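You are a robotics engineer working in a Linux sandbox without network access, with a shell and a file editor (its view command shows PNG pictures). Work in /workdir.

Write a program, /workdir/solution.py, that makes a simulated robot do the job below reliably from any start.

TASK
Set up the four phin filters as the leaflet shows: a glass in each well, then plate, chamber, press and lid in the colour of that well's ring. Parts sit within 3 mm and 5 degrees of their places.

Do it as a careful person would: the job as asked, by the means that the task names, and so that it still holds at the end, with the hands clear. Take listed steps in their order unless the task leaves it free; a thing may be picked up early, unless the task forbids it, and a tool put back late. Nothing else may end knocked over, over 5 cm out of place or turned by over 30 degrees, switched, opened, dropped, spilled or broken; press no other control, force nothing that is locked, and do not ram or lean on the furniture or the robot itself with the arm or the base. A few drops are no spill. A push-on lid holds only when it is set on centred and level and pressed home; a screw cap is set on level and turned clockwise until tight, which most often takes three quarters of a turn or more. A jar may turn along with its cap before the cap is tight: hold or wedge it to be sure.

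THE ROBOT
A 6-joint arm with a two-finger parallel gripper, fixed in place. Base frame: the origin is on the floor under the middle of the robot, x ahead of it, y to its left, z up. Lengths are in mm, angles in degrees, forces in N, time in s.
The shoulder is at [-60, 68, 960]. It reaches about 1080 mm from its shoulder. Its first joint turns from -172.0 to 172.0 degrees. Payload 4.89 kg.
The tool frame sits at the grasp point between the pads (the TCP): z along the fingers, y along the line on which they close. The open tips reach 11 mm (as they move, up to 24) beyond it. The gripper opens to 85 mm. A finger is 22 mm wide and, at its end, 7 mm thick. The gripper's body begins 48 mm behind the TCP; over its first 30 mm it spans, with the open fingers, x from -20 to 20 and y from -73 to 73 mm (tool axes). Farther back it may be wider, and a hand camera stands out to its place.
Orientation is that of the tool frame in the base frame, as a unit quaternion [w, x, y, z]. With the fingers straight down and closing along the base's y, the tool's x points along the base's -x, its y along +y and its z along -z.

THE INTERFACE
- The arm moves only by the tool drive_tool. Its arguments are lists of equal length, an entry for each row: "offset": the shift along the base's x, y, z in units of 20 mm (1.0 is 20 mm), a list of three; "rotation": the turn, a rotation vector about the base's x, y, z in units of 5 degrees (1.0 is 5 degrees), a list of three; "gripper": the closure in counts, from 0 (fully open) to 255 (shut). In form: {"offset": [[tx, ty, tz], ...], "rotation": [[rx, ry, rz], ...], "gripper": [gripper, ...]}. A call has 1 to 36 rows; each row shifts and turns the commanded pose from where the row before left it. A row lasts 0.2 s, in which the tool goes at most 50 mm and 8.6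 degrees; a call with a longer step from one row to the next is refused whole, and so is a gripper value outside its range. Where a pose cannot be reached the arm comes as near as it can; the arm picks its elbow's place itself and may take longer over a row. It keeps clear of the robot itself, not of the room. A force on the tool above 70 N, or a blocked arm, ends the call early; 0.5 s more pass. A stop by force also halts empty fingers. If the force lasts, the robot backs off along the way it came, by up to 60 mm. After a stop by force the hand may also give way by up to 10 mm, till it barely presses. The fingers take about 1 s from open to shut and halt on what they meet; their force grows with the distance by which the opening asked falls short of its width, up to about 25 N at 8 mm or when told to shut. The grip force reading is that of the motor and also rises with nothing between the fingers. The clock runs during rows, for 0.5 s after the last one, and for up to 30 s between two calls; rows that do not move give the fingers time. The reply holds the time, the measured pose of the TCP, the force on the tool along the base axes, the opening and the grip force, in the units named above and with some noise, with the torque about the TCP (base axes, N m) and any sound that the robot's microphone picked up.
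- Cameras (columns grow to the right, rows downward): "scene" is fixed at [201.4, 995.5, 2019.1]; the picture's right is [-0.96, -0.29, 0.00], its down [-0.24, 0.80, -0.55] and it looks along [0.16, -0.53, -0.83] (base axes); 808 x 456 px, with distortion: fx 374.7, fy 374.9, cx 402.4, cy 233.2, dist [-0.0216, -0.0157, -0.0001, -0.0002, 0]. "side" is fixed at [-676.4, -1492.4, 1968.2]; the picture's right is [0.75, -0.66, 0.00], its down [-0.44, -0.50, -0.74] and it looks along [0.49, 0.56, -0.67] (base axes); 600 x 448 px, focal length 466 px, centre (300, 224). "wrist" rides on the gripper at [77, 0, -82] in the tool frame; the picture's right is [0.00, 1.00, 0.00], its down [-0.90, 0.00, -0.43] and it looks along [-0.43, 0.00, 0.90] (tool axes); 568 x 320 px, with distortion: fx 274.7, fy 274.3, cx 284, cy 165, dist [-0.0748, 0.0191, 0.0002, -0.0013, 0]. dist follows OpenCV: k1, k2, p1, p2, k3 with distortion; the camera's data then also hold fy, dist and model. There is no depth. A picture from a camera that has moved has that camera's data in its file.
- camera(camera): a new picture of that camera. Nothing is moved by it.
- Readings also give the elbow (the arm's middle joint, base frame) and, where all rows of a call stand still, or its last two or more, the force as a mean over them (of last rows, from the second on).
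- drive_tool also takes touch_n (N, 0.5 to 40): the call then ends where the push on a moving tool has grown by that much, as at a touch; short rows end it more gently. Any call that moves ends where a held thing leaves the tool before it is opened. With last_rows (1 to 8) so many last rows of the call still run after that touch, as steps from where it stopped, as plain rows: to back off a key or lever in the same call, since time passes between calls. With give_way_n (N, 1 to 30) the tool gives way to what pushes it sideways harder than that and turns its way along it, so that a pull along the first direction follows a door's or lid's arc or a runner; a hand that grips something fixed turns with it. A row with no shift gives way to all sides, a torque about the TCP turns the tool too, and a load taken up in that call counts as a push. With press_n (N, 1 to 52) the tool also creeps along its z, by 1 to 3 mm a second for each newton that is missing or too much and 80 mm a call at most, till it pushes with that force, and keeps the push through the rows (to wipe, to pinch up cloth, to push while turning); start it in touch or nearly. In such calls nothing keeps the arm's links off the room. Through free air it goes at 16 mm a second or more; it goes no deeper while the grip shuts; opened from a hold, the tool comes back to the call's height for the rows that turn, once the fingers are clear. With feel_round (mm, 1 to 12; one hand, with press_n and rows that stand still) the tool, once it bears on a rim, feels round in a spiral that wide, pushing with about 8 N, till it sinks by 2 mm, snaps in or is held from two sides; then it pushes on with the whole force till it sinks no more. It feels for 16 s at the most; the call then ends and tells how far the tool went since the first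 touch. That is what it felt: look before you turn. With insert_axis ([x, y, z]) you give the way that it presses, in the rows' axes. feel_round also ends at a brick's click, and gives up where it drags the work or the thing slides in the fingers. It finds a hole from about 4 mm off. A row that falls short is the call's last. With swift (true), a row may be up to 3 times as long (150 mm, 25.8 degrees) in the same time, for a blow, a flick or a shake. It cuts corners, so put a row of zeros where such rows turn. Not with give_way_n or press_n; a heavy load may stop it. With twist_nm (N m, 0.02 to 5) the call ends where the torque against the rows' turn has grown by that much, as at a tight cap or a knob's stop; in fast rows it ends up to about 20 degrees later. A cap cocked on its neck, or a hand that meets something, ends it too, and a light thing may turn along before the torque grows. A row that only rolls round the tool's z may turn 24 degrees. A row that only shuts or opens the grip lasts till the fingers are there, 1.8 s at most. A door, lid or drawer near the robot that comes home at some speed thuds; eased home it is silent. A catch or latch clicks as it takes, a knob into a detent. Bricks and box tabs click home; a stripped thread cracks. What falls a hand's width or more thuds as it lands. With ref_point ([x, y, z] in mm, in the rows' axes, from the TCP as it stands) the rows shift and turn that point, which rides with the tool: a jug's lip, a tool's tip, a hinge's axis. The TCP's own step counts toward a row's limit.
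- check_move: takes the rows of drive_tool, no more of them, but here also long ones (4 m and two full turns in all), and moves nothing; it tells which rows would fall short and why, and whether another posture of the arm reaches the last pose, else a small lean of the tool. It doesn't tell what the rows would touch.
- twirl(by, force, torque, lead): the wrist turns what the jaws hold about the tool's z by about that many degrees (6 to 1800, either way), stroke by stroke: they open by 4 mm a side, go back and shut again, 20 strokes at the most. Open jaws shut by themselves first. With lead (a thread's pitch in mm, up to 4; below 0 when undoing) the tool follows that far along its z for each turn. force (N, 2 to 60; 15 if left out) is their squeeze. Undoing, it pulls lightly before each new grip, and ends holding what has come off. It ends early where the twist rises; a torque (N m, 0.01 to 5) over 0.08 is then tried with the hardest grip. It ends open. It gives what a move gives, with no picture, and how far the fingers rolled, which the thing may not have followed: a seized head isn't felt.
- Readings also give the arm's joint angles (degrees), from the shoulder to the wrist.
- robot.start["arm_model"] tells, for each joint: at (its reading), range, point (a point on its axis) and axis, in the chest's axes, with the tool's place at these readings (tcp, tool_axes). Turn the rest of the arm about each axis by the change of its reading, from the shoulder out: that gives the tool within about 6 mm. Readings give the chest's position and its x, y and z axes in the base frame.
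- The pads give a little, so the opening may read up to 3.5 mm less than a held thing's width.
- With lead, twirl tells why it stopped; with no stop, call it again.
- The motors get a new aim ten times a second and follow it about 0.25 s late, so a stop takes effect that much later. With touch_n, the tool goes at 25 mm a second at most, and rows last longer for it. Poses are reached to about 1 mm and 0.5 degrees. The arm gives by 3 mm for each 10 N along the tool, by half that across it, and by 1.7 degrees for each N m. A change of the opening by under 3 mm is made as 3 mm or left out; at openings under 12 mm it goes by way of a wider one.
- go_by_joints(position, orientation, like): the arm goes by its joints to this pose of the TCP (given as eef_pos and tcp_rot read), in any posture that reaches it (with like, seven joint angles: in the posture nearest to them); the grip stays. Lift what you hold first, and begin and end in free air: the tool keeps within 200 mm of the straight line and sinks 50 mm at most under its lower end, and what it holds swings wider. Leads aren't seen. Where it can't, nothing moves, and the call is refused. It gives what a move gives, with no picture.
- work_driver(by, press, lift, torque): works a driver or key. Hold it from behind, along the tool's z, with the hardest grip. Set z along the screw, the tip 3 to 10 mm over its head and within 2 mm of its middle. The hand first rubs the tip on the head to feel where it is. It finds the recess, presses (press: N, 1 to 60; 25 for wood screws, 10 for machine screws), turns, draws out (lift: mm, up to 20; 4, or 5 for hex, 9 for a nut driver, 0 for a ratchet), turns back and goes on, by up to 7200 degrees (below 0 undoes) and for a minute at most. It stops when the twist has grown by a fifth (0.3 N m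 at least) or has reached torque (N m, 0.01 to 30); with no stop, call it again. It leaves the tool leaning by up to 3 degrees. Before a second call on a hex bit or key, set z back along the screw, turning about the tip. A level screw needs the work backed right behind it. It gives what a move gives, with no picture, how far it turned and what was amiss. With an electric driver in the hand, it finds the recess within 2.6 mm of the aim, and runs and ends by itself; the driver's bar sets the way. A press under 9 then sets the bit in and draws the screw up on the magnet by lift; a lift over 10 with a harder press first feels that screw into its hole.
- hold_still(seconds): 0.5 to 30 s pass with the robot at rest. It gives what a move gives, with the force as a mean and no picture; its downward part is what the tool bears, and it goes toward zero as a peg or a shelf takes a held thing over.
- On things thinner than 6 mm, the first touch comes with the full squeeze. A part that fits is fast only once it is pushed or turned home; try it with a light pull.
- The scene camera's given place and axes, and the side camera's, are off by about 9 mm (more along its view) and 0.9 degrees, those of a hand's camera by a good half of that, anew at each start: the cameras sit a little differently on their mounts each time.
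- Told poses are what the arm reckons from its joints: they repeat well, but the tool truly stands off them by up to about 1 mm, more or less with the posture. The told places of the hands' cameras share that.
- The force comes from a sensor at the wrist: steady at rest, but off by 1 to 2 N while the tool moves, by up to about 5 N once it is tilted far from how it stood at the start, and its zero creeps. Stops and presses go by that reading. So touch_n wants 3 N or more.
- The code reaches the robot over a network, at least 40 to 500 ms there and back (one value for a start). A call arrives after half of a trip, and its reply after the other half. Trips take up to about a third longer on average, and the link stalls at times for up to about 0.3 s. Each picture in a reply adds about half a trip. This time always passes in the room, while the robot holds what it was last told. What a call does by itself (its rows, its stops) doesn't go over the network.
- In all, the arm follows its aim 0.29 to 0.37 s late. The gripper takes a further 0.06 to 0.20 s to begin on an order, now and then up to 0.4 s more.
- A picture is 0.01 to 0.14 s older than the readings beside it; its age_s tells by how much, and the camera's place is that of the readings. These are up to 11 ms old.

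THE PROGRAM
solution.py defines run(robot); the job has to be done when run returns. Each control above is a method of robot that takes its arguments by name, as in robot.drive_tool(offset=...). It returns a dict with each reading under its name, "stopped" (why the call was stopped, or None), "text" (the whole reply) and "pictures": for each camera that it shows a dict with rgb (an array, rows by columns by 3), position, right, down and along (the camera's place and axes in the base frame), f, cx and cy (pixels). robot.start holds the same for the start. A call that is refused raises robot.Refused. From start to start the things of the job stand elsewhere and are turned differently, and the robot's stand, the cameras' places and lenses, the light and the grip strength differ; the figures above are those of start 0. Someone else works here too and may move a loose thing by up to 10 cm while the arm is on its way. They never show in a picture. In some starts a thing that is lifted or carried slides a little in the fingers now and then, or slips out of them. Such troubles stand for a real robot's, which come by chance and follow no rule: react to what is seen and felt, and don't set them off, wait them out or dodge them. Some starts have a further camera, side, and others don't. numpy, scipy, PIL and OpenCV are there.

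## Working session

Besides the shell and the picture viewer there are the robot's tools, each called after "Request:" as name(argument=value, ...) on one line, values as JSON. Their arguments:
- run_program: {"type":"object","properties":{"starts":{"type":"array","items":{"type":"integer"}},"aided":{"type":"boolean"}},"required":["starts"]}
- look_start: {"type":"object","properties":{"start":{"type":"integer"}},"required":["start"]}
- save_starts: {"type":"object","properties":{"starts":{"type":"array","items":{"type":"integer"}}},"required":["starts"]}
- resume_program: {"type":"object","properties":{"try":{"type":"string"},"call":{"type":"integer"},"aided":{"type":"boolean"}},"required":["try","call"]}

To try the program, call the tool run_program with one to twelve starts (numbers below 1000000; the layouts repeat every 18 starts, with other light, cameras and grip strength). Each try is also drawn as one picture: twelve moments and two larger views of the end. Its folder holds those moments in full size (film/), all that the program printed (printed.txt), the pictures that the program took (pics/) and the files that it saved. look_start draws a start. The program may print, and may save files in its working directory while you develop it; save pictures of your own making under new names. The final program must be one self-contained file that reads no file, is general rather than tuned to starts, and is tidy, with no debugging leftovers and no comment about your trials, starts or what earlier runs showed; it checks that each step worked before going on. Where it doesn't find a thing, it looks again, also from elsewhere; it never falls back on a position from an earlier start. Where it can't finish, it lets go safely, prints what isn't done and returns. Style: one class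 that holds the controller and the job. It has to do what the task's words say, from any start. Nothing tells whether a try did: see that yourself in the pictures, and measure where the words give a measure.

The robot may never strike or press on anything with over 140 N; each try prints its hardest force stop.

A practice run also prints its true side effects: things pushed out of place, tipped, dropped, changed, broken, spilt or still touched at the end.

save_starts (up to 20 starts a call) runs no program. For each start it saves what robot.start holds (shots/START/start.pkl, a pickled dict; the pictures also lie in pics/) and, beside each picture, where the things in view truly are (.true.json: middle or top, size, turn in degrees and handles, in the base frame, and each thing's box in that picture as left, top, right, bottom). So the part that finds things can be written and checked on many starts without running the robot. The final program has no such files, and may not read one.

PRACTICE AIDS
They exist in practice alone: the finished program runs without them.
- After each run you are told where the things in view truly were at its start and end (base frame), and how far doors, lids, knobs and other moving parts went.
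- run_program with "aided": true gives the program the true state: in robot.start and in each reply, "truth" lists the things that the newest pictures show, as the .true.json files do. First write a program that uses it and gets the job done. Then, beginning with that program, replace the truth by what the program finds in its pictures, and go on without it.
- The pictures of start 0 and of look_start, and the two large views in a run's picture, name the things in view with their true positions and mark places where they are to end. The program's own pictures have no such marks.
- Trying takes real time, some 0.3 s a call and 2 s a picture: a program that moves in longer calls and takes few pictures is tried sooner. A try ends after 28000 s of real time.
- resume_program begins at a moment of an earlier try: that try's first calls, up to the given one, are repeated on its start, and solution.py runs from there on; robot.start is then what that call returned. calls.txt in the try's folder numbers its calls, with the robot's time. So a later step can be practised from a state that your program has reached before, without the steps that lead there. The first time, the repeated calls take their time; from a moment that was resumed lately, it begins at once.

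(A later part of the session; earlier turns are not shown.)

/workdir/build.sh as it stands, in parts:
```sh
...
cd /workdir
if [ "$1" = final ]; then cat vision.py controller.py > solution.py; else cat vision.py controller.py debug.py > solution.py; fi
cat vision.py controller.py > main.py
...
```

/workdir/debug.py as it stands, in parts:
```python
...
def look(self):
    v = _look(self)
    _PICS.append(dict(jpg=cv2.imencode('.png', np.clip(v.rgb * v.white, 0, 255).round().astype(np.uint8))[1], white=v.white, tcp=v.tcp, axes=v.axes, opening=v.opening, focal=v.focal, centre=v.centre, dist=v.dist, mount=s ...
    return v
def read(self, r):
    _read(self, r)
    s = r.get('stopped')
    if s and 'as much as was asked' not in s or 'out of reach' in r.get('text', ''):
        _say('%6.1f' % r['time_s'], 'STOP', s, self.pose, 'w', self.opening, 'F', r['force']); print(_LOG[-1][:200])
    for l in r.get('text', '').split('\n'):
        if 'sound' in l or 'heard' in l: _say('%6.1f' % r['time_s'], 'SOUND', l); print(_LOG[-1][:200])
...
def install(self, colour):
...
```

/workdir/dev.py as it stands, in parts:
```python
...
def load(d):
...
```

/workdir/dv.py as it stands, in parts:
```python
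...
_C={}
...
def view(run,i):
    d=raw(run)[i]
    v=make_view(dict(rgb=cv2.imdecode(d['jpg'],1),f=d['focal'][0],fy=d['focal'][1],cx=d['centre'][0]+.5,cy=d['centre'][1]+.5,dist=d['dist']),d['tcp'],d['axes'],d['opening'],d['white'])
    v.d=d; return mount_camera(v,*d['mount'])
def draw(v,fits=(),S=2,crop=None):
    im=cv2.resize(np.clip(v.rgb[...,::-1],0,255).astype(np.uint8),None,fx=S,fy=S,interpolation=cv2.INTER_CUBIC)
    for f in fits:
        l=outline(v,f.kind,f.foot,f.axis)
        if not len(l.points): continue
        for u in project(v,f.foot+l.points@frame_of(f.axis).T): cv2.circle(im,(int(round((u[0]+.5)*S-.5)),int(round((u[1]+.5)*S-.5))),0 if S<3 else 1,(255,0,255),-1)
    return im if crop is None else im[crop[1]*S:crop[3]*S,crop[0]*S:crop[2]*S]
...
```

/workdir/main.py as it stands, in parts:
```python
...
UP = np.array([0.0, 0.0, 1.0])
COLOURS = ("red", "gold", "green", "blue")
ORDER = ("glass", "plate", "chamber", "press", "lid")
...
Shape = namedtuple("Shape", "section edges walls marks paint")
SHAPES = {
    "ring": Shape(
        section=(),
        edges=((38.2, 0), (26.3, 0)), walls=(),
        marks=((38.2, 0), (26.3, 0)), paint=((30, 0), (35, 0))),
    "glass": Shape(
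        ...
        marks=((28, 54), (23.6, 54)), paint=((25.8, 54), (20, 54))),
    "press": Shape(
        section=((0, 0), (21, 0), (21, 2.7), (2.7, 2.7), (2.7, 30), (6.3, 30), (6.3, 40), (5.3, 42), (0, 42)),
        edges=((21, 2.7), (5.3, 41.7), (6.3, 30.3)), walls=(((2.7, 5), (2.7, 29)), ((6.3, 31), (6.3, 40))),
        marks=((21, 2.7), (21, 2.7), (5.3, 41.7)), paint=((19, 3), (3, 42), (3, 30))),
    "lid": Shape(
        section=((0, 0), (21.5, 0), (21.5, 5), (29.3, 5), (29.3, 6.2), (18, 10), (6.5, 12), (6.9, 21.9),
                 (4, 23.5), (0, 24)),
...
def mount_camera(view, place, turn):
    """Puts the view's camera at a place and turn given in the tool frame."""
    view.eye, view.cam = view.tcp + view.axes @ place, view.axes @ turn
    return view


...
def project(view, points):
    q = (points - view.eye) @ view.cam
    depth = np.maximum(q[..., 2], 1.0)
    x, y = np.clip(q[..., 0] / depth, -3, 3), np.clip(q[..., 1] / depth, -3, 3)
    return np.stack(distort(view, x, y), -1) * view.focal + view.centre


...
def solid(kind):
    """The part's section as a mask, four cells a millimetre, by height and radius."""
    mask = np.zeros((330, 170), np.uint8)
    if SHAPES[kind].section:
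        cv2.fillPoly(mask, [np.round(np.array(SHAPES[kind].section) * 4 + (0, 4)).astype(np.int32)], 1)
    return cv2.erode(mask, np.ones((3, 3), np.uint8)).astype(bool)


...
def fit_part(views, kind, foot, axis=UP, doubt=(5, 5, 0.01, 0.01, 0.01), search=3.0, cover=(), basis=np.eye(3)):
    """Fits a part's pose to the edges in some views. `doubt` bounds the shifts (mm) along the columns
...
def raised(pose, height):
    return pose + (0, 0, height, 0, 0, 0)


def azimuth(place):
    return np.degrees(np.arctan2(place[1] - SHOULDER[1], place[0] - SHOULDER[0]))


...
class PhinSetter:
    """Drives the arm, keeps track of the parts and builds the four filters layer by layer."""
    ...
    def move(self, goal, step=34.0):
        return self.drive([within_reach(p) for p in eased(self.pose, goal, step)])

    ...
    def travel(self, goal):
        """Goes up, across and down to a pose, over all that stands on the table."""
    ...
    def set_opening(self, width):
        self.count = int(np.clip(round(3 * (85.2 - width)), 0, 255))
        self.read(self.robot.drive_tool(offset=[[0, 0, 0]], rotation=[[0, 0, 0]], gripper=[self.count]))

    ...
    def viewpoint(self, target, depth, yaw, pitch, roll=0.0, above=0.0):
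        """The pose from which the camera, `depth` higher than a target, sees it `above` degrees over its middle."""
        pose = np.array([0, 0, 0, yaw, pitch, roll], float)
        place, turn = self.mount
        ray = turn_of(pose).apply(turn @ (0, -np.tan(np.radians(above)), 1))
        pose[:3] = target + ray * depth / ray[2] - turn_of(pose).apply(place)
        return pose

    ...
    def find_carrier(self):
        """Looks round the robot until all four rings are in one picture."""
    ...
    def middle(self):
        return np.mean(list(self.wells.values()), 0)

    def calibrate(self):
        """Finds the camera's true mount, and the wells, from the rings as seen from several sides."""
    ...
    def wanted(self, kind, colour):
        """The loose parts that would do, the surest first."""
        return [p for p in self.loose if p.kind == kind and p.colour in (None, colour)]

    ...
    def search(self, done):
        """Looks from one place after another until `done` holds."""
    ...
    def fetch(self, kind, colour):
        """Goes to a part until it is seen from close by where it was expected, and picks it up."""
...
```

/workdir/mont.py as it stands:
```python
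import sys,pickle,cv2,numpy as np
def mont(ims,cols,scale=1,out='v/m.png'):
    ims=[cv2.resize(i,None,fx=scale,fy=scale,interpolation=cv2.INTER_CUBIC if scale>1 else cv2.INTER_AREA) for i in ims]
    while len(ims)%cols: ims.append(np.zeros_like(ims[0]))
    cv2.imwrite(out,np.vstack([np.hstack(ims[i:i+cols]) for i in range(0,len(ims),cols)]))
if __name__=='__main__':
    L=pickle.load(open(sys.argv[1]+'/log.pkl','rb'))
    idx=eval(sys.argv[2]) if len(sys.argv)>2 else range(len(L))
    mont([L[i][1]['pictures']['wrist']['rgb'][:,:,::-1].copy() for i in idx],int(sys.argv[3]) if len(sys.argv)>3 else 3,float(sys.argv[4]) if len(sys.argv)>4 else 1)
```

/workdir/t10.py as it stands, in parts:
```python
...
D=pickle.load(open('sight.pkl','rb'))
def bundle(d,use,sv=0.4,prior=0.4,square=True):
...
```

```bash
cd /workdir && cat > t15.py <<'E'
from t10 import *
import dv,re,vision,main
items={k:[] for k in ORDER}
for n,d in list(D.items())[:18]:
    b=bundle(d,lambda i:i<4); wells=dict(zip(COLOURS,b.w))
    dv._C.clear(); dv._C[n]=R=pickle.load(open('runs/'+n+'views.pkl','rb'))
    at=None
    for l in open('runs/'+n+'log.txt'):
        m=re.match(r'\s*[\d.]+ p(\d+) (at|held) (\w+) (\w+) ',l)
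        if not m or m[4]!='press': continue
        i,kind=int(m[1]),m[4]
        v=view(n,i); mount_camera(v,b.p,b.T); v.classes=v.pale=v.d=None; v.rgb=v.rgb.astype(np.uint8)
        v.gradient=[g.astype(np.float16) for g in v.gradient]
        if m[2]=='at':
            h=R[i+1]['held'] if i+1<len(R) else None
            if not h: at=None; continue
            g=v.tcp+v.axes@h['foot']; g[2]=b.w[0,2]-22
            v.gradient=[g_.astype(np.float32) for g_ in v.gradient]
            f=fit_part([v],kind,g,doubt=(4,4,.01,.01,.01),search=5)
            at=Record(foot=(f.foot-v.tcp)@v.axes,axis=UP@v.axes,k=0)
            if len(items[kind])<70: items[kind].append((v,f.foot,UP,'at'))
            continue
        if at is None or at.k: continue
        at.k=1
        v.gradient=[g_.astype(np.float32) for g_ in v.gradient]
        f=fit_part([v],kind,v.tcp+v.axes@(at.foot*(1,0,1)),v.axes@at.axis,(.4,.4,.1,.4,.4),1,basis=v.axes)
        if f.score>.6 and len(items[kind])<70: items[kind].append((v,f.foot,f.axis,'held'))
pickle.dump(items['press'],open('press.pkl','wb'))
E
python3 t15.py; cat > t16.py <<'E'
from dv import *
import main
I=pickle.load(open('press.pkl','rb'))
ims=[]
for v,foot,axis,w in I[:24:3]+I[1:24:6]:
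    c=project(v,foot+15*axis).astype(int)
    ims.append(draw(v,[Record(kind='press',foot=foot,axis=axis)],S=3,crop=(c[0]-60,c[1]-50,c[0]+60,c[1]+60)))
mont(ims,4,1)
E
python3 t16.py
```

```text
(no output)
```

View /workdir/v/m.png

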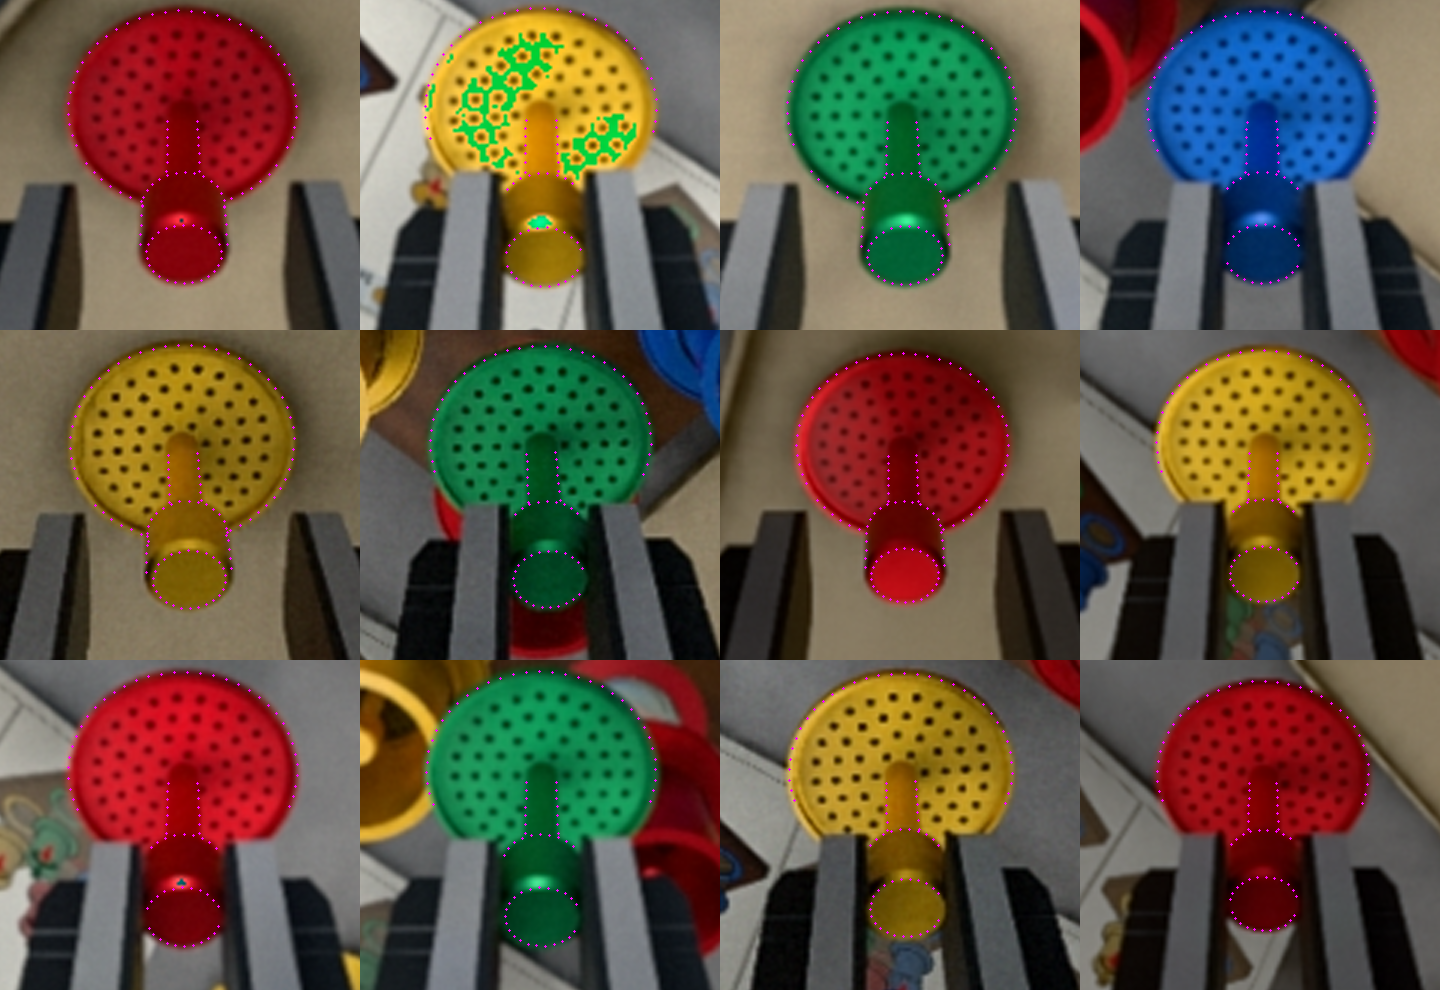

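```bash
cd /workdir && cat > t16.py <<'E'
from dv import *
import main
I=pickle.load(open('press.pkl','rb'))
def mk(r=21,h=4.5,r0=21,kr=6.4,kt=5.3,kz=41.7,kb=30.3,st=2.7):
    return Shape(section=((0,0),(r0,0),(r,h),(st,h),(st,kb),(kr,kb),(kr,40),(kt,42),(0,42)),edges=((r,h),(kt,kz),(kr,kb),(r0,0)),walls=(((st,7),(st,29)),((kr,31),(kr,40))),marks=SHAPES['press'].marks,paint=SHAPES['press'].paint)
def ev(**k):
    SHAPES['press']=mk(**k); solid.cache_clear(); S=[];Z=[]
    for v,foot,axis,w in I[::2]+I[1::6]:
        f=fit_part([v],'press',foot,axis,(.6,.6,.05,.3,.3),1,basis=v.axes); S.append(f.score)
        g=fit_part([v],'press',f.foot,f.axis,(4,.7,4,.7,5),1,basis=v.axes); Z.append(np.r_[(g.foot-f.foot)@v.axes,np.degrees(((g.axis-f.axis)@v.axes)[0])])
    print(k,'%.3f min %.2f'%(np.mean(S),min(S)),np.median(Z,0),np.std(Z,0))
for h in (3,4,5,6): ev(h=h)
for r in (20.8,21.2,21.4): ev(r=r)
for r0 in (20.5,20.8,21.2): ev(r0=r0)
for kr in (6.2,6.6,6.8): ev(kr=kr)
for kt in (5,5.5,5.7): ev(kt=kt)
for kz in (41.4,42,42.4): ev(kz=kz)
for kb in (29.8,30.8): ev(kb=kb)
for st in (2.5,2.9): ev(st=st)
E
python3 t16.py
```

```text
{'h': 3} 0.733 min 0.65 [ 0.   -0.01 -0.18  0.24] [0.34 0.04 1.01 0.73]
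{'h': 4} 0.697 min 0.60 [-0.24  0.    0.36 -0.36] [0.37 0.05 1.29 1.05]
{'h': 5} 0.648 min 0.58 [-0.19  0.01  1.14 -1.29] [0.44 0.06 1.64 1.47]
{'h': 6} 0.617 min 0.53 [-0.13  0.01 -0.24  0.64] [0.73 0.06 2.29 1.94]
{'r': 20.8} 0.666 min 0.58 [-0.02 -0.   -0.05 -0.42] [0.49 0.1  1.4  1.2 ]
{'r': 21.2} 0.668 min 0.59 [-0.37  0.02  1.58 -1.09] [0.44 0.06 1.64 1.36]
{'r': 21.4} 0.655 min 0.57 [-0.53  0.02  2.25 -1.36] [0.57 0.07 2.04 1.49]
{'r0': 20.5} 0.706 min 0.62 [ 0.07 -0.01  0.46 -0.76] [0.37 0.05 1.13 0.78]
{'r0': 20.8} 0.689 min 0.62 [-0.1  -0.    0.52 -0.72] [0.39 0.05 1.3  1.  ]
{'r0': 21.2} 0.645 min 0.56 [-0.4   0.01  1.04 -0.75] [0.48 0.07 1.58 1.44]
{'kr': 6.2} 0.664 min 0.57 [-0.16  0.    0.61 -0.56] [0.41 0.05 1.5  1.3 ]
{'kr': 6.6} 0.668 min 0.59 [-0.21  0.01  0.86 -0.93] [0.4  0.06 1.39 1.26]
{'kr': 6.8} 0.653 min 0.55 [-0.21  0.02  1.01 -1.16] [0.42 0.06 1.37 1.29]
{'kt': 5} 0.624 min 0.54 [-0.06  0.01  0.94 -0.3 ] [0.62 0.07 2.47 2.14]
{'kt': 5.5} 0.688 min 0.60 [-0.34  0.02  1.09 -0.82] [0.39 0.06 1.12 1.04]
{'kt': 5.7} 0.683 min 0.60 [-0.51  0.02  1.56 -1.07] [0.4  0.07 0.86 0.85]
{'kz': 41.4} 0.666 min 0.57 [-0.48  0.01  1.33 -0.7 ] [0.4  0.06 1.48 1.09]
{'kz': 42} 0.676 min 0.60 [-0.33  0.01  0.87 -0.58] [0.39 0.05 1.38 1.28]
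{'kz': 42.4} 0.670 min 0.56 [-0.64  0.02  1.22 -0.38] [0.42 0.06 1.35 1.27]
{'kb': 29.8} 0.674 min 0.59 [-0.16  0.01  0.81 -0.86] [0.4  0.06 1.35 1.24]
{'kb': 30.8} 0.664 min 0.57 [-0.18  0.01  0.78 -0.67] [0.41 0.06 1.57 1.35]
{'st': 2.5} 0.660 min 0.59 [-0.21  0.01  0.72 -0.76] [0.41 0.06 1.46 1.3 ]
{'st': 2.9} 0.676 min 0.59 [-0.2   0.01  0.76 -0.77] [0.39 0.05 1.43 1.28]
```

```bash
cd /workdir && sed -i '/^for h in/,$d' t16.py && cat >> t16.py <<'E'
B=dict(h=3,r=21,r0=20.6,kt=5.55,kz=41.8,kb=30.1,kr=6.45,st=2.85)
ev(**B)
for k,vs in dict(h=(2,2.5,3.4),r=(20.8,21.2),r0=(20.3,20.9),kt=(5.4,5.7),kz=(41.5,42.1),st=(3,)).items():
    for x in vs: ev(**{**B,k:x})
E
python3 t16.py | sed "s/'//g"
```

```text
{h: 3, r: 21, r0: 20.6, kt: 5.55, kz: 41.8, kb: 30.1, kr: 6.45, st: 2.85} 0.767 min 0.70 [ 0.14 -0.   -0.22 -0.09] [0.36 0.04 0.76 0.37]
{h: 2, r: 21, r0: 20.6, kt: 5.55, kz: 41.8, kb: 30.1, kr: 6.45, st: 2.85} 0.767 min 0.68 [ 0.39  0.   -1.08  0.49] [0.41 0.05 0.91 0.51]
{h: 2.5, r: 21, r0: 20.6, kt: 5.55, kz: 41.8, kb: 30.1, kr: 6.45, st: 2.85} 0.769 min 0.69 [ 0.26 -0.   -0.72  0.25] [0.4  0.04 0.85 0.44]
{h: 3.4, r: 21, r0: 20.6, kt: 5.55, kz: 41.8, kb: 30.1, kr: 6.45, st: 2.85} 0.761 min 0.69 [-0.01  0.    0.19 -0.33] [0.33 0.04 0.71 0.34]
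{h: 3, r: 20.8, r0: 20.6, kt: 5.55, kz: 41.8, kb: 30.1, kr: 6.45, st: 2.85} 0.749 min 0.65 [ 0.36 -0.   -0.67  0.2 ] [0.34 0.04 0.74 0.38]
{h: 3, r: 21.2, r0: 20.6, kt: 5.55, kz: 41.8, kb: 30.1, kr: 6.45, st: 2.85} 0.766 min 0.69 [-0.08  0.01  0.36 -0.3 ] [0.38 0.04 0.8  0.4 ]
{h: 3, r: 21, r0: 20.3, kt: 5.55, kz: 41.8, kb: 30.1, kr: 6.45, st: 2.85} 0.759 min 0.68 [ 0.31  0.01 -0.63 -0.14] [0.47 0.07 0.87 0.41]
{h: 3, r: 21, r0: 20.9, kt: 5.55, kz: 41.8, kb: 30.1, kr: 6.45, st: 2.85} 0.760 min 0.68 [-0.16  0.    0.31 -0.02] [0.32 0.03 0.72 0.39]
{h: 3, r: 21, r0: 20.6, kt: 5.4, kz: 41.8, kb: 30.1, kr: 6.45, st: 2.85} 0.763 min 0.70 [ 0.23 -0.   -0.46  0.01] [0.33 0.04 0.76 0.44]
{h: 3, r: 21, r0: 20.6, kt: 5.7, kz: 41.8, kb: 30.1, kr: 6.45, st: 2.85} 0.763 min 0.70 [ 0.04  0.    0.15 -0.19] [0.38 0.04 0.84 0.4 ]
{h: 3, r: 21, r0: 20.6, kt: 5.55, kz: 41.5, kb: 30.1, kr: 6.45, st: 2.85} 0.759 min 0.69 [ 0.26 -0.   -0.45 -0.24] [0.36 0.04 0.77 0.37]
{h: 3, r: 21, r0: 20.6, kt: 5.55, kz: 42.1, kb: 30.1, kr: 6.45, st: 2.85} 0.766 min 0.70 [ 0.02  0.   -0.08  0.06] [0.38 0.04 0.8  0.4 ]
{h: 3, r: 21, r0: 20.6, kt: 5.55, kz: 41.8, kb: 30.1, kr: 6.45, st: 3} 0.766 min 0.69 [ 0.13  0.   -0.2  -0.09] [0.35 0.04 0.76 0.37]
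```

```bash
cd /workdir && python3 - <<'E'
import re
s=open('vision.py').read()
old=s[s.index('    "press": Shape('):s.index('    "lid": Shape(')]
new='''    "press": Shape(
        section=((0, 0), (20.6, 0), (21.1, 3), (2.85, 3), (2.85, 30), (6.45, 30), (6.45, 40), (5.55, 42), (0, 42)),
        edges=((21.1, 3), (5.55, 41.9), (6.45, 30.1), (20.6, 0)),
        walls=(((2.85, 7), (2.85, 29)), ((6.45, 31), (6.45, 40))),
        marks=((21.1, 3), (21.1, 3), (5.55, 41.9)), paint=((19, 3), (3, 42), (3, 30))),
'''
open('vision.py','w').write(s.replace(old,new))
E
cp controller.py controller_v1.py; cp debug.py debug_v1.py
cat > chaos.py <<'E'

PhinSetter.install = _install
def chaos(self):
    self.find_carrier(); self.calibrate()
    self.search(lambda: self.pose[1] > self.middle[1] + 250)
    rng = np.random.default_rng(int(self.middle[0] * 10))
    self.install('red'); self.install('red')
    sky = self.skyline
    self.skyline = lambda p: max(sky(p), self.middle[2] + 120)
    drops = []
    for kind, colour in (('glass', None), ('glass', None), ('plate', 'gold'), ('chamber', 'red'), ('plate', 'blue'), ('press', 'red'), ('chamber', 'blue'), ('lid', 'blue'), ('press', 'gold'), ('lid', 'gold')):
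        try:
            if not self.wanted(kind, colour) or not self.fetch(kind, colour): continue
        except Exception as e: print(e); continue
        src = self.pose[:3].copy()
        spot = src + (self.middle - src) * rng.uniform(0, 1) + np.r_[rng.normal(0, 25, 2), 0]; spot[2] = self.middle[2] - 22
        pitch = rng.choice([0, 55, -40, 60])
        self.travel(np.r_[spot[:2], spot[2] + 150, azimuth(spot) + (0 if pitch < 9 else -150), pitch, 0])
        self.set_opening(85); self.held = None
        self.move(raised(self.pose, 60))
        ids = []
        for turn in (-150, -70, 10, 100):
            self.travel(self.viewpoint(spot + 30 * UP, 280, azimuth(spot) + turn, 0)); self.look(); ids.append(len(_PICS) - 1)
        drops.append(dict(kind=kind, colour=colour, spot=spot, ids=ids, pitch=pitch, loose=[(p.kind, p.colour, p.foot) for p in self.loose]))
        pickle.dump(drops, open('drops.pkl', 'wb'))
PhinSetter.run = chaos
PhinSetter.lookouts = lambda self: (np.r_[self.middle + (a, s, 190), 0, 12, 0] for a, s in ((-70, -250), (30, -330), (30, -190), (-70, 190), (-40, 360)))
E
cat vision.py controller.py debug.py chaos.py > solution.py; cat vision.py controller.py > main.py; python3 -c "import solution"
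```

```text
(no output)
```

Request:
run_program(starts=[1,2,4,5,7,11], aided=true)

```text
start 1: the program ran to its end; ended at 662 s after 269 calls; force stops 0; side effects: none; picture: runs/011_start1/film.png
truly, at the start (base frame, mm): phin carrier middle [588.0, 418.0, 743.0], turned -84.0 degrees; phin glass middle [612.0, 222.0, 772.0], turned -92.0 degrees; red phin plate middle [613.0, 750.0, 743.0], turned -90.0 degrees; red phin chamber middle [460.0, 130.0, 761.0], turned -92.0 degrees; red phin press middle [540.0, 600.0, 755.0], turned -90.0 degrees; red phin lid middle [392.0, 798.0, 746.0], turned -90.0 degrees; phin glass middle [608.0, 124.0, 772.0], turned -92.0 degrees; gold phin plate middle [613.0, 650.0, 743.0], turned -90.0 degrees; gold phin chamber middle [536.0, 176.0, 761.0], turned -92.0 degrees; gold phin press middle [540.0, 700.0, 755.0], turned -90.0 degrees; gold phin lid middle [384.0, 84.0, 746.0], turned -92.0 degrees; phin glass middle [604.0, 26.0, 772.0], turned -92.0 degrees; blue phin plate middle [467.0, 650.0, 743.0], turned -90.0 degrees; blue phin chamber middle [456.0, 32.0, 761.0], turned -92.0 degrees; blue phin press middle [392.0, 700.0, 755.0], turned -90.0 degrees; blue phin lid middle [388.0, 182.0, 746.0], turned -92.0 degrees
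truly, at the end (base frame, mm): phin carrier middle [588.0, 418.0, 743.0], turned -84.0 degrees; phin glass middle [305.0, 500.0, 756.0], turned 101.0 degrees; red phin plate middle [634.0, 475.0, 819.0], turned -104.0 degrees; red phin chamber middle [452.0, 118.0, 761.0], turned -84.0 degrees; red phin press middle [583.0, 584.0, 747.0], turned -109.0 degrees; red phin lid middle [392.0, 798.0, 746.0], turned -90.0 degrees; phin glass middle [626.0, 386.0, 794.0], turned -70.0 degrees; gold phin plate middle [615.0, 653.0, 743.0], turned -169.0 degrees; gold phin chamber middle [536.0, 176.0, 761.0], turned -92.0 degrees; gold phin press middle [537.0, 662.0, 747.0], turned -97.0 degrees; gold phin lid middle [573.0, 403.0, 768.0], turned 144.0 degrees; phin glass middle [604.0, 26.0, 772.0], turned -92.0 degrees; blue phin plate middle [617.0, 587.0, 752.0], turned -81.0 degrees; blue phin chamber middle [573.0, 334.0, 781.0], turned -43.0 degrees; blue phin press middle [392.0, 700.0, 755.0], turned -90.0 degrees; blue phin lid middle [384.0, 157.0, 746.0], turned -100.0 degrees
 331.7 STOP None [439.6 115.5 924.6  17.2 -40.    0.1] w 51.2 F [-1.1, 1.6, -0.9]
 333.2 SOUND heard: thud
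 382.8 SOUND heard: thud
 538.4 SOUND heard: thud
 588.9 SOUND heard: thud
 641.9 SOUND heard: thud
layers {'red': 2, 'gold': 0, 'green': 0, 'blue': 0} sim 662 real 294 pics 85

start 2: the program ran to its end; ended at 659 s after 276 calls; force stops 0; side effects: none; picture: runs/011_start2/film.png
truly, at the start (base frame, mm): phin carrier middle [524.0, 370.0, 743.0], turned -94.0 degrees; phin glass middle [608.0, 166.0, 772.0], turned -93.0 degrees; red phin plate middle [614.0, 691.0, 743.0], turned -91.0 degrees; red phin chamber middle [455.0, 76.0, 761.0], turned -93.0 degrees; red phin press middle [537.0, 543.0, 755.0], turned -91.0 degrees; red phin lid middle [394.0, 744.0, 746.0], turned -91.0 degrees; phin glass middle [603.0, 68.0, 772.0], turned -93.0 degrees; gold phin plate middle [612.0, 591.0, 743.0], turned -91.0 degrees; gold phin chamber middle [531.0, 121.0, 761.0], turned -93.0 degrees; gold phin press middle [540.0, 643.0, 755.0], turned -91.0 degrees; gold phin lid middle [379.0, 31.0, 746.0], turned -93.0 degrees; phin glass middle [598.0, -29.0, 772.0], turned -93.0 degrees; blue phin plate middle [466.0, 595.0, 743.0], turned -91.0 degrees; blue phin chamber middle [450.0, -22.0, 761.0], turned -93.0 degrees; blue phin press middle [392.0, 646.0, 755.0], turned -91.0 degrees; blue phin lid middle [384.0, 129.0, 746.0], turned -93.0 degrees
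truly, at the end (base frame, mm): phin carrier middle [524.0, 370.0, 743.0], turned -94.0 degrees; phin glass middle [617.0, 237.0, 772.0], turned 135.0 degrees; red phin plate middle [579.0, 418.0, 819.0], turned -103.0 degrees; red phin chamber middle [501.0, 228.0, 764.0], turned 172.0 degrees; red phin press middle [544.0, 493.0, 747.0], turned -60.0 degrees; red phin lid middle [394.0, 744.0, 746.0], turned -91.0 degrees; phin glass middle [579.0, 418.0, 780.0], turned -61.0 degrees; gold phin plate middle [598.0, 553.0, 743.0], turned 158.0 degrees; gold phin chamber middle [531.0, 121.0, 761.0], turned -94.0 degrees; gold phin press middle [485.0, 372.0, 777.0], turned -96.0 degrees; gold phin lid middle [437.0, 242.0, 746.0], turned 143.0 degrees; phin glass middle [554.0, 234.0, 768.0], turned 140.0 degrees; blue phin plate middle [435.0, 570.0, 744.0], turned -164.0 degrees; blue phin chamber middle [482.0, 99.0, 761.0], turned 131.0 degrees; blue phin press middle [392.0, 646.0, 755.0], turned -91.0 degrees; blue phin lid middle [389.0, 211.0, 747.0], turned 74.0 degrees
 177.4 SOUND heard: thud
 379.7 SOUND heard: thud
 487.8 STOP None [ 462.7   85.1  919.2 -138.1   54.8   -0.2] w 51.7 F [-0.2, 1.6, 0.2]
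 489.3 SOUND heard: thud
 536.5 SOUND heard: thud
layers {'red': 2, 'gold': 0, 'green': 0, 'blue': 0} sim 659 real 267 pics 83

start 4: the program ran to its end; ended at 698 s after 279 calls; force stops 0; side effects: none; picture: runs/011_start4/film.png
truly, at the start (base frame, mm): phin carrier middle [583.0, 429.0, 743.0], turned -87.0 degrees; phin glass middle [671.0, 227.0, 772.0], turned -91.0 degrees; red phin plate middle [658.0, 745.0, 743.0], turned -95.0 degrees; red phin chamber middle [520.0, 133.0, 761.0], turned -91.0 degrees; red phin press middle [573.0, 601.0, 755.0], turned -95.0 degrees; red phin lid middle [441.0, 810.0, 746.0], turned -95.0 degrees; phin glass middle [668.0, 129.0, 772.0], turned -91.0 degrees; gold phin plate middle [650.0, 646.0, 743.0], turned -95.0 degrees; gold phin chamber middle [596.0, 180.0, 761.0], turned -91.0 degrees; gold phin press middle [581.0, 701.0, 755.0], turned -95.0 degrees; gold phin lid middle [445.0, 86.0, 746.0], turned -91.0 degrees; phin glass middle [666.0, 31.0, 772.0], turned -91.0 degrees; blue phin plate middle [504.0, 657.0, 743.0], turned -95.0 degrees; blue phin chamber middle [518.0, 35.0, 761.0], turned -91.0 degrees; blue phin press middle [433.0, 713.0, 755.0], turned -95.0 degrees; blue phin lid middle [448.0, 184.0, 746.0], turned -91.0 degrees
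truly, at the end (base frame, mm): phin carrier middle [583.0, 429.0, 743.0], turned -87.0 degrees; phin glass middle [731.0, 443.0, 756.0], turned 126.0 degrees; red phin plate middle [633.0, 485.0, 819.0], turned -107.0 degrees; red phin chamber middle [632.0, 484.0, 846.0], turned -68.0 degrees; red phin press middle [577.0, 593.0, 760.0], turned -94.0 degrees; red phin lid middle [441.0, 810.0, 746.0], turned -95.0 degrees; phin glass middle [632.0, 396.0, 780.0], turned -61.0 degrees; gold phin plate middle [653.0, 576.0, 747.0], turned 164.0 degrees; gold phin chamber middle [596.0, 180.0, 761.0], turned -91.0 degrees; gold phin press middle [581.0, 497.0, 777.0], turned 117.0 degrees; gold phin lid middle [474.0, 100.0, 746.0], turned -93.0 degrees; phin glass middle [666.0, 31.0, 772.0], turned -91.0 degrees; blue phin plate middle [573.0, 620.0, 760.0], turned 134.0 degrees; blue phin chamber middle [639.0, 253.0, 766.0], turned 135.0 degrees; blue phin press middle [433.0, 713.0, 755.0], turned -95.0 degrees; blue phin lid middle [453.0, 204.0, 748.0], turned -134.0 degrees
 299.8 SOUND heard: thud
 523.3 SOUND heard: thud
 574.9 SOUND heard: thud
 627.6 SOUND heard: thud
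 675.0 SOUND heard: thud
layers {'red': 2, 'gold': 0, 'green': 0, 'blue': 0} sim 698 real 314 pics 86

start 5: the program ran to its end; ended at 665 s after 269 calls; force stops 0; side effects: none; picture: runs/011_start5/film.png
truly, at the start (base frame, mm): phin carrier middle [559.0, 362.0, 743.0], turned 88.0 degrees; phin glass middle [675.0, 176.0, 772.0], turned -93.0 degrees; red phin plate middle [675.0, 680.0, 743.0], turned -97.0 degrees; red phin chamber middle [522.0, 86.0, 761.0], turned -93.0 degrees; red phin press middle [585.0, 540.0, 755.0], turned -97.0 degrees; red phin lid middle [461.0, 753.0, 746.0], turned -97.0 degrees; phin glass middle [670.0, 78.0, 772.0], turned -93.0 degrees; gold phin plate middle [663.0, 581.0, 743.0], turned -97.0 degrees; gold phin chamber middle [599.0, 131.0, 761.0], turned -93.0 degrees; gold phin press middle [597.0, 639.0, 755.0], turned -97.0 degrees; gold phin lid middle [446.0, 41.0, 746.0], turned -93.0 degrees; phin glass middle [665.0, -20.0, 772.0], turned -93.0 degrees; blue phin plate middle [518.0, 598.0, 743.0], turned -97.0 degrees; blue phin chamber middle [517.0, -12.0, 761.0], turned -93.0 degrees; blue phin press middle [450.0, 656.0, 755.0], turned -97.0 degrees; blue phin lid middle [451.0, 139.0, 746.0], turned -93.0 degrees
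truly, at the end (base frame, mm): phin carrier middle [559.0, 362.0, 743.0], turned 88.0 degrees; phin glass middle [662.0, 198.0, 776.0], turned -88.0 degrees; red phin plate middle [505.0, 311.0, 819.0], turned -109.0 degrees; red phin chamber middle [602.0, 232.0, 765.0], turned -65.0 degrees; red phin press middle [585.0, 540.0, 755.0], turned -96.0 degrees; red phin lid middle [461.0, 753.0, 746.0], turned -97.0 degrees; phin glass middle [505.0, 311.0, 780.0], turned -66.0 degrees; gold phin plate middle [600.0, 502.0, 751.0], turned -90.0 degrees; gold phin chamber middle [599.0, 131.0, 761.0], turned -93.0 degrees; gold phin press middle [566.0, 371.0, 769.0], turned -139.0 degrees; gold phin lid middle [492.0, 132.0, 746.0], turned -93.0 degrees; phin glass middle [619.0, 322.0, 778.0], turned -41.0 degrees; blue phin plate middle [549.0, 571.0, 743.0], turned 6.0 degrees; blue phin chamber middle [510.0, 53.0, 759.0], turned -134.0 degrees; blue phin press middle [450.0, 656.0, 755.0], turned -97.0 degrees; blue phin lid middle [527.0, 233.0, 744.0], turned 172.0 degrees
 378.0 SOUND heard: thud
 642.6 SOUND heard: thud
layers {'red': 2, 'gold': 0, 'green': 0, 'blue': 0} sim 665 real 287 pics 84

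start 7: the program ran to its end; ended at 822 s after 304 calls; force stops 0; side effects: none; picture: runs/011_start7/film.png
truly, at the start (base frame, mm): phin carrier middle [598.0, 432.0, 743.0], turned -89.0 degrees; phin glass middle [650.0, 242.0, 772.0], turned -81.0 degrees; red phin plate middle [663.0, 750.0, 743.0], turned -90.0 degrees; red phin chamber middle [519.0, 121.0, 761.0], turned -81.0 degrees; red phin press middle [590.0, 600.0, 755.0], turned -90.0 degrees; red phin lid middle [442.0, 798.0, 746.0], turned -90.0 degrees; phin glass middle [665.0, 145.0, 772.0], turned -81.0 degrees; gold phin plate middle [663.0, 650.0, 743.0], turned -90.0 degrees; gold phin chamber middle [584.0, 182.0, 761.0], turned -81.0 degrees; gold phin press middle [590.0, 700.0, 755.0], turned -90.0 degrees; gold phin lid middle [454.0, 61.0, 746.0], turned -81.0 degrees; phin glass middle [681.0, 48.0, 772.0], turned -81.0 degrees; blue phin plate middle [517.0, 650.0, 743.0], turned -90.0 degrees; blue phin chamber middle [535.0, 25.0, 761.0], turned -81.0 degrees; blue phin press middle [442.0, 700.0, 755.0], turned -90.0 degrees; blue phin lid middle [438.0, 158.0, 746.0], turned -81.0 degrees
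truly, at the end (base frame, mm): phin carrier middle [598.0, 432.0, 743.0], turned -89.0 degrees; phin glass middle [631.0, 194.0, 760.0], turned 4.0 degrees; red phin plate middle [649.0, 485.0, 819.0], turned -91.0 degrees; red phin chamber middle [545.0, 290.0, 761.0], turned 104.0 degrees; red phin press middle [590.0, 600.0, 755.0], turned -90.0 degrees; red phin lid middle [442.0, 798.0, 746.0], turned -90.0 degrees; phin glass middle [648.0, 485.0, 780.0], turned -59.0 degrees; gold phin plate middle [547.0, 484.0, 763.0], turned 10.0 degrees; gold phin chamber middle [580.0, 181.0, 761.0], turned -85.0 degrees; gold phin press middle [552.0, 669.0, 755.0], turned -76.0 degrees; gold phin lid middle [459.0, 61.0, 746.0], turned 134.0 degrees; phin glass middle [648.0, 119.0, 760.0], turned 65.0 degrees; blue phin plate middle [573.0, 563.0, 751.0], turned 146.0 degrees; blue phin chamber middle [636.0, 257.0, 759.0], turned 93.0 degrees; blue phin press middle [442.0, 700.0, 755.0], turned -90.0 degrees; blue phin lid middle [647.0, 482.0, 837.0], turned 144.0 degrees
 265.1 SOUND heard: thud
 742.2 SOUND heard: thud
 797.7 STOP None [ 450.    53.1  915.7 -136.7   58.     0.1] w 14.0 F [-0.2, 0.1, -2.4]
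layers {'red': 2, 'gold': 0, 'green': 0, 'blue': 0} sim 821 real 358 pics 97

start 11: the program ran to its end; ended at 838 s after 310 calls; force stops 0; side effects: none; picture: runs/011_start11/film.png
truly, at the start (base frame, mm): phin carrier middle [650.0, 399.0, 743.0], turned -88.0 degrees; phin glass middle [695.0, 229.0, 772.0], turned -88.0 degrees; red phin plate middle [704.0, 752.0, 743.0], turned -87.0 degrees; red phin chamber middle [551.0, 125.0, 761.0], turned -88.0 degrees; red phin press middle [639.0, 599.0, 755.0], turned -87.0 degrees; red phin lid middle [481.0, 789.0, 746.0], turned -87.0 degrees; phin glass middle [699.0, 131.0, 772.0], turned -88.0 degrees; gold phin plate middle [709.0, 652.0, 743.0], turned -87.0 degrees; gold phin chamber middle [623.0, 177.0, 761.0], turned -88.0 degrees; gold phin press middle [634.0, 699.0, 755.0], turned -87.0 degrees; gold phin lid middle [479.0, 73.0, 746.0], turned -88.0 degrees; phin glass middle [703.0, 33.0, 772.0], turned -88.0 degrees; blue phin plate middle [563.0, 645.0, 743.0], turned -87.0 degrees; blue phin chamber middle [555.0, 27.0, 761.0], turned -88.0 degrees; blue phin press middle [486.0, 692.0, 755.0], turned -87.0 degrees; blue phin lid middle [475.0, 171.0, 746.0], turned -88.0 degrees
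truly, at the end (base frame, mm): phin carrier middle [650.0, 399.0, 743.0], turned -88.0 degrees; phin glass middle [695.0, 229.0, 772.0], turned -88.0 degrees; red phin plate middle [700.0, 453.0, 819.0], turned -102.0 degrees; red phin chamber middle [538.0, 87.0, 759.0], turned 30.0 degrees; red phin press middle [645.0, 602.0, 755.0], turned -99.0 degrees; red phin lid middle [481.0, 789.0, 746.0], turned -87.0 degrees; phin glass middle [685.0, 175.0, 772.0], turned 115.0 degrees; gold phin plate middle [690.0, 608.0, 743.0], turned -114.0 degrees; gold phin chamber middle [623.0, 177.0, 761.0], turned -88.0 degrees; gold phin press middle [600.0, 584.0, 767.0], turned -99.0 degrees; gold phin lid middle [589.0, 216.0, 797.0], turned 123.0 degrees; phin glass middle [676.0, 370.0, 794.0], turned 149.0 degrees; blue phin plate middle [599.0, 575.0, 747.0], turned -71.0 degrees; blue phin chamber middle [555.0, 26.0, 761.0], turned -86.0 degrees; blue phin press middle [486.0, 692.0, 755.0], turned -87.0 degrees; blue phin lid middle [497.0, 172.0, 746.0], turned 131.0 degrees
layers {'red': 2, 'gold': 0, 'green': 0, 'blue': 0} sim 837 real 339 pics 88
```

```bash
cd /workdir && cat > t17.py <<'E'
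from dv import *
import dv
cases=[]
for s in (1,2,4,5,7,11):
    n=f'011_start{s}/'; dv._C.clear(); dv._C[n]=R=pickle.load(open('runs/'+n+'views.pkl','rb'))
    for d in pickle.load(open('runs/'+n+'drops.pkl','rb')):
        T={}
        for i in d['ids']:
            for t in R[i]['truth']:
                if d['kind'] in t['name'] and (d['colour'] or '') in t['name']: T[tuple(t['centre'])]=t
        cases.append(dict(n=n,d=d,raw=[R[i] for i in d['ids']],T=list(T.values())))
        print(len(cases)-1,n,d['kind'],d['colour'],d['pitch'],d['spot'].round(),[(t['centre'],t['tilt']) for t in T.values()])
pickle.dump(cases,open('cases.pkl','wb'))
ims=[]
for k,c in enumerate(cases):
    dv._C['x']=c['raw']; v=view('x',2); im=draw(v,S=1)[20:280,130:440].copy(); cv2.putText(im,f"{k} {c['d']['kind']} {c['d']['colour'] or ''}",(3,15),0,.55,(255,0,255),2); ims.append(im)
mont(ims,8,0.66)
E
python3 t17.py | cut -c1-170
```

```text
0 011_start1/ glass None -40 [601. 374. 735.] [([612.0, 222.0, 772.0], 0), ([626.0, 387.0, 794.0], 0), ([604.0, 26.0, 772.0], 0)]
1 011_start1/ glass None -40 [574. 382. 735.] [([305.0, 500.0, 756.0], 88), ([626.0, 386.0, 794.0], 0), ([604.0, 26.0, 772.0], 0)]
2 011_start1/ plate gold 60 [642. 574. 735.] [([615.0, 653.0, 743.0], 0)]
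3 011_start1/ chamber red -40 [440. 115. 735.] [([452.0, 118.0, 761.0], 0)]
4 011_start1/ plate blue -40 [502. 595. 735.] [([617.0, 587.0, 752.0], 19)]
5 011_start1/ chamber blue 0 [601. 361. 735.] [([573.0, 334.0, 781.0], 88)]
6 011_start1/ lid blue 0 [384. 157. 735.] [([384.0, 157.0, 746.0], 0)]
7 011_start1/ press gold -40 [590. 661. 735.] [([537.0, 662.0, 747.0], 110)]
8 011_start1/ lid gold 60 [565. 388. 735.] [([573.0, 403.0, 768.0], 0)]
9 011_start2/ glass None 60 [589. 193. 734.] [([617.0, 237.0, 772.0], 49), ([579.0, 418.0, 780.0], 0), ([598.0, -29.0, 772.0], 0)]
10 011_start2/ glass None 55 [544. 207. 734.] [([617.0, 237.0, 772.0], 49), ([579.0, 418.0, 780.0], 0), ([552.0, 234.0, 768.0], 0)]
11 011_start2/ plate gold 55 [567. 488. 734.] [([597.0, 553.0, 743.0], 0)]
12 011_start2/ chamber red 60 [486. 200. 734.] [([501.0, 228.0, 764.0], 23)]
13 011_start2/ plate blue 60 [522. 534. 734.] [([435.0, 570.0, 744.0], 4)]
14 011_start2/ press red 55 [539. 425. 734.] [([544.0, 493.0, 747.0], 122)]
15 011_start2/ chamber blue 55 [463.  85. 734.] [([482.0, 99.0, 761.0], 0)]
16 011_start2/ lid blue -40 [422. 247. 734.] [([389.0, 211.0, 747.0], 136)]
17 011_start2/ press gold 0 [485. 372. 734.] [([485.0, 372.0, 777.0], 0)]
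18 011_start2/ lid gold 60 [460. 268. 734.] [([437.0, 242.0, 746.0], 10)]
19 011_start4/ glass None -40 [608. 342. 733.] [([671.0, 227.0, 772.0], 0), ([632.0, 396.0, 780.0], 61), ([666.0, 31.0, 772.0], 0)]
20 011_start4/ glass None 60 [680. 359. 733.] [([731.0, 443.0, 756.0], 87), ([632.0, 396.0, 780.0], 61), ([666.0, 31.0, 772.0], 0)]
21 011_start4/ plate gold 55 [668. 556. 733.] [([653.0, 576.0, 747.0], 11)]
22 011_start4/ chamber red 0 [610. 482. 733.] [([610.0, 481.0, 855.0], 0)]
23 011_start4/ plate blue 60 [581. 616. 733.] [([569.0, 620.0, 769.0], 68)]
24 011_start4/ chamber blue 60 [619. 249. 733.] [([639.0, 253.0, 766.0], 15)]
25 011_start4/ lid blue 60 [450. 266. 733.] [([453.0, 204.0, 748.0], 143)]
26 011_start4/ press gold 60 [559. 446. 733.] [([581.0, 497.0, 777.0], 0)]
27 011_start4/ lid gold 0 [473. 100. 733.] [([474.0, 100.0, 746.0], 0)]
28 011_start5/ glass None -40 [589. 275. 735.] [([675.0, 176.0, 772.0], 0), ([505.0, 311.0, 780.0], 0), ([619.0, 322.0, 778.0], 65)]
29 011_start5/ glass None 0 [662. 208. 735.] [([662.0, 198.0, 776.0], 15), ([505.0, 311.0, 780.0], 0), ([619.0, 322.0, 778.0], 65)]
30 011_start5/ plate gold 0 [608. 504. 735.] [([600.0, 502.0, 751.0], 17)]
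31 011_start5/ chamber red 55 [557. 150. 735.] [([602.0, 232.0, 765.0], 21)]
32 011_start5/ plate blue -40 [486. 519. 735.] [([549.0, 571.0, 743.0], 180)]
33 011_start5/ chamber blue -40 [536.  44. 735.] [([510.0, 53.0, 759.0], 88)]
34 011_start5/ lid blue 60 [515. 208. 735.] [([527.0, 233.0, 744.0], 163)]
35 011_start5/ press gold 60 [566. 412. 735.] [([566.0, 371.0, 769.0], 110)]
36 011_start5/ lid gold 0 [491. 133. 735.] [([492.0, 132.0, 746.0], 0)]
37 011_start7/ glass None -40 [636. 255. 734.] [([631.0, 193.0, 760.0], 87), ([648.0, 485.0, 780.0], 0), ([681.0, 48.0, 772.0], 0)]
38 011_start7/ glass None 55 [684.  89. 734.] [([630.0, 194.0, 760.0], 87), ([648.0, 485.0, 780.0], 0), ([648.0, 119.0, 760.0], 86)]
39 011_start7/ plate gold 55 [603. 469. 734.] [([547.0, 492.0, 765.0], 166)]
40 011_start7/ chamber red -40 [528. 204. 734.] [([548.0, 281.0, 762.0], 105)]
41 011_start7/ plate blue 60 [557. 512. 734.] [([573.0, 563.0, 751.0], 15)]
42 011_start7/ chamber blue -40 [571. 294. 734.] [([636.0, 257.0, 759.0], 88)]
43 011_start7/ lid blue 55 [633. 453. 734.] [([647.0, 482.0, 837.0], 10)]
44 011_start7/ press gold -40 [539. 640. 734.] [([552.0, 669.0, 755.0], 0)]
45 011_start7/ lid gold 60 [451.  53. 734.] [([459.0, 61.0, 746.0], 0)]
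46 011_start11/ glass None 55 [653. 148. 734.] [([695.0, 229.0, 772.0], 0), ([686.0, 175.0, 772.0], 2), ([703.0, 33.0, 772.0], 0)]
47 011_start11/ glass None 55 [659. 341. 734.] [([695.0, 229.0, 772.0], 0), ([686.0, 175.0, 772.0], 2), ([676.0, 370.0, 794.0], 0)]
48 011_start11/ plate gold -40 [676. 579. 734.] [([689.0, 608.0, 743.0], 0)]
49 011_start11/ chamber red -40 [558. 175. 734.] [([528.0, 81.0, 759.0], 88)]
50 011_start11/ plate blue -40 [597. 565. 734.] [([599.0, 576.0, 747.0], 12)]
51 011_start11/ lid blue 55 [488. 167. 734.] [([497.0, 172.0, 746.0], 0)]
52 011_start11/ press gold 0 [609. 560. 734.] [([600.0, 584.0, 767.0], 12)]
53 011_start11/ lid gold 60 [576. 200. 734.] [([589.0, 216.0, 797.0], 9)]
```

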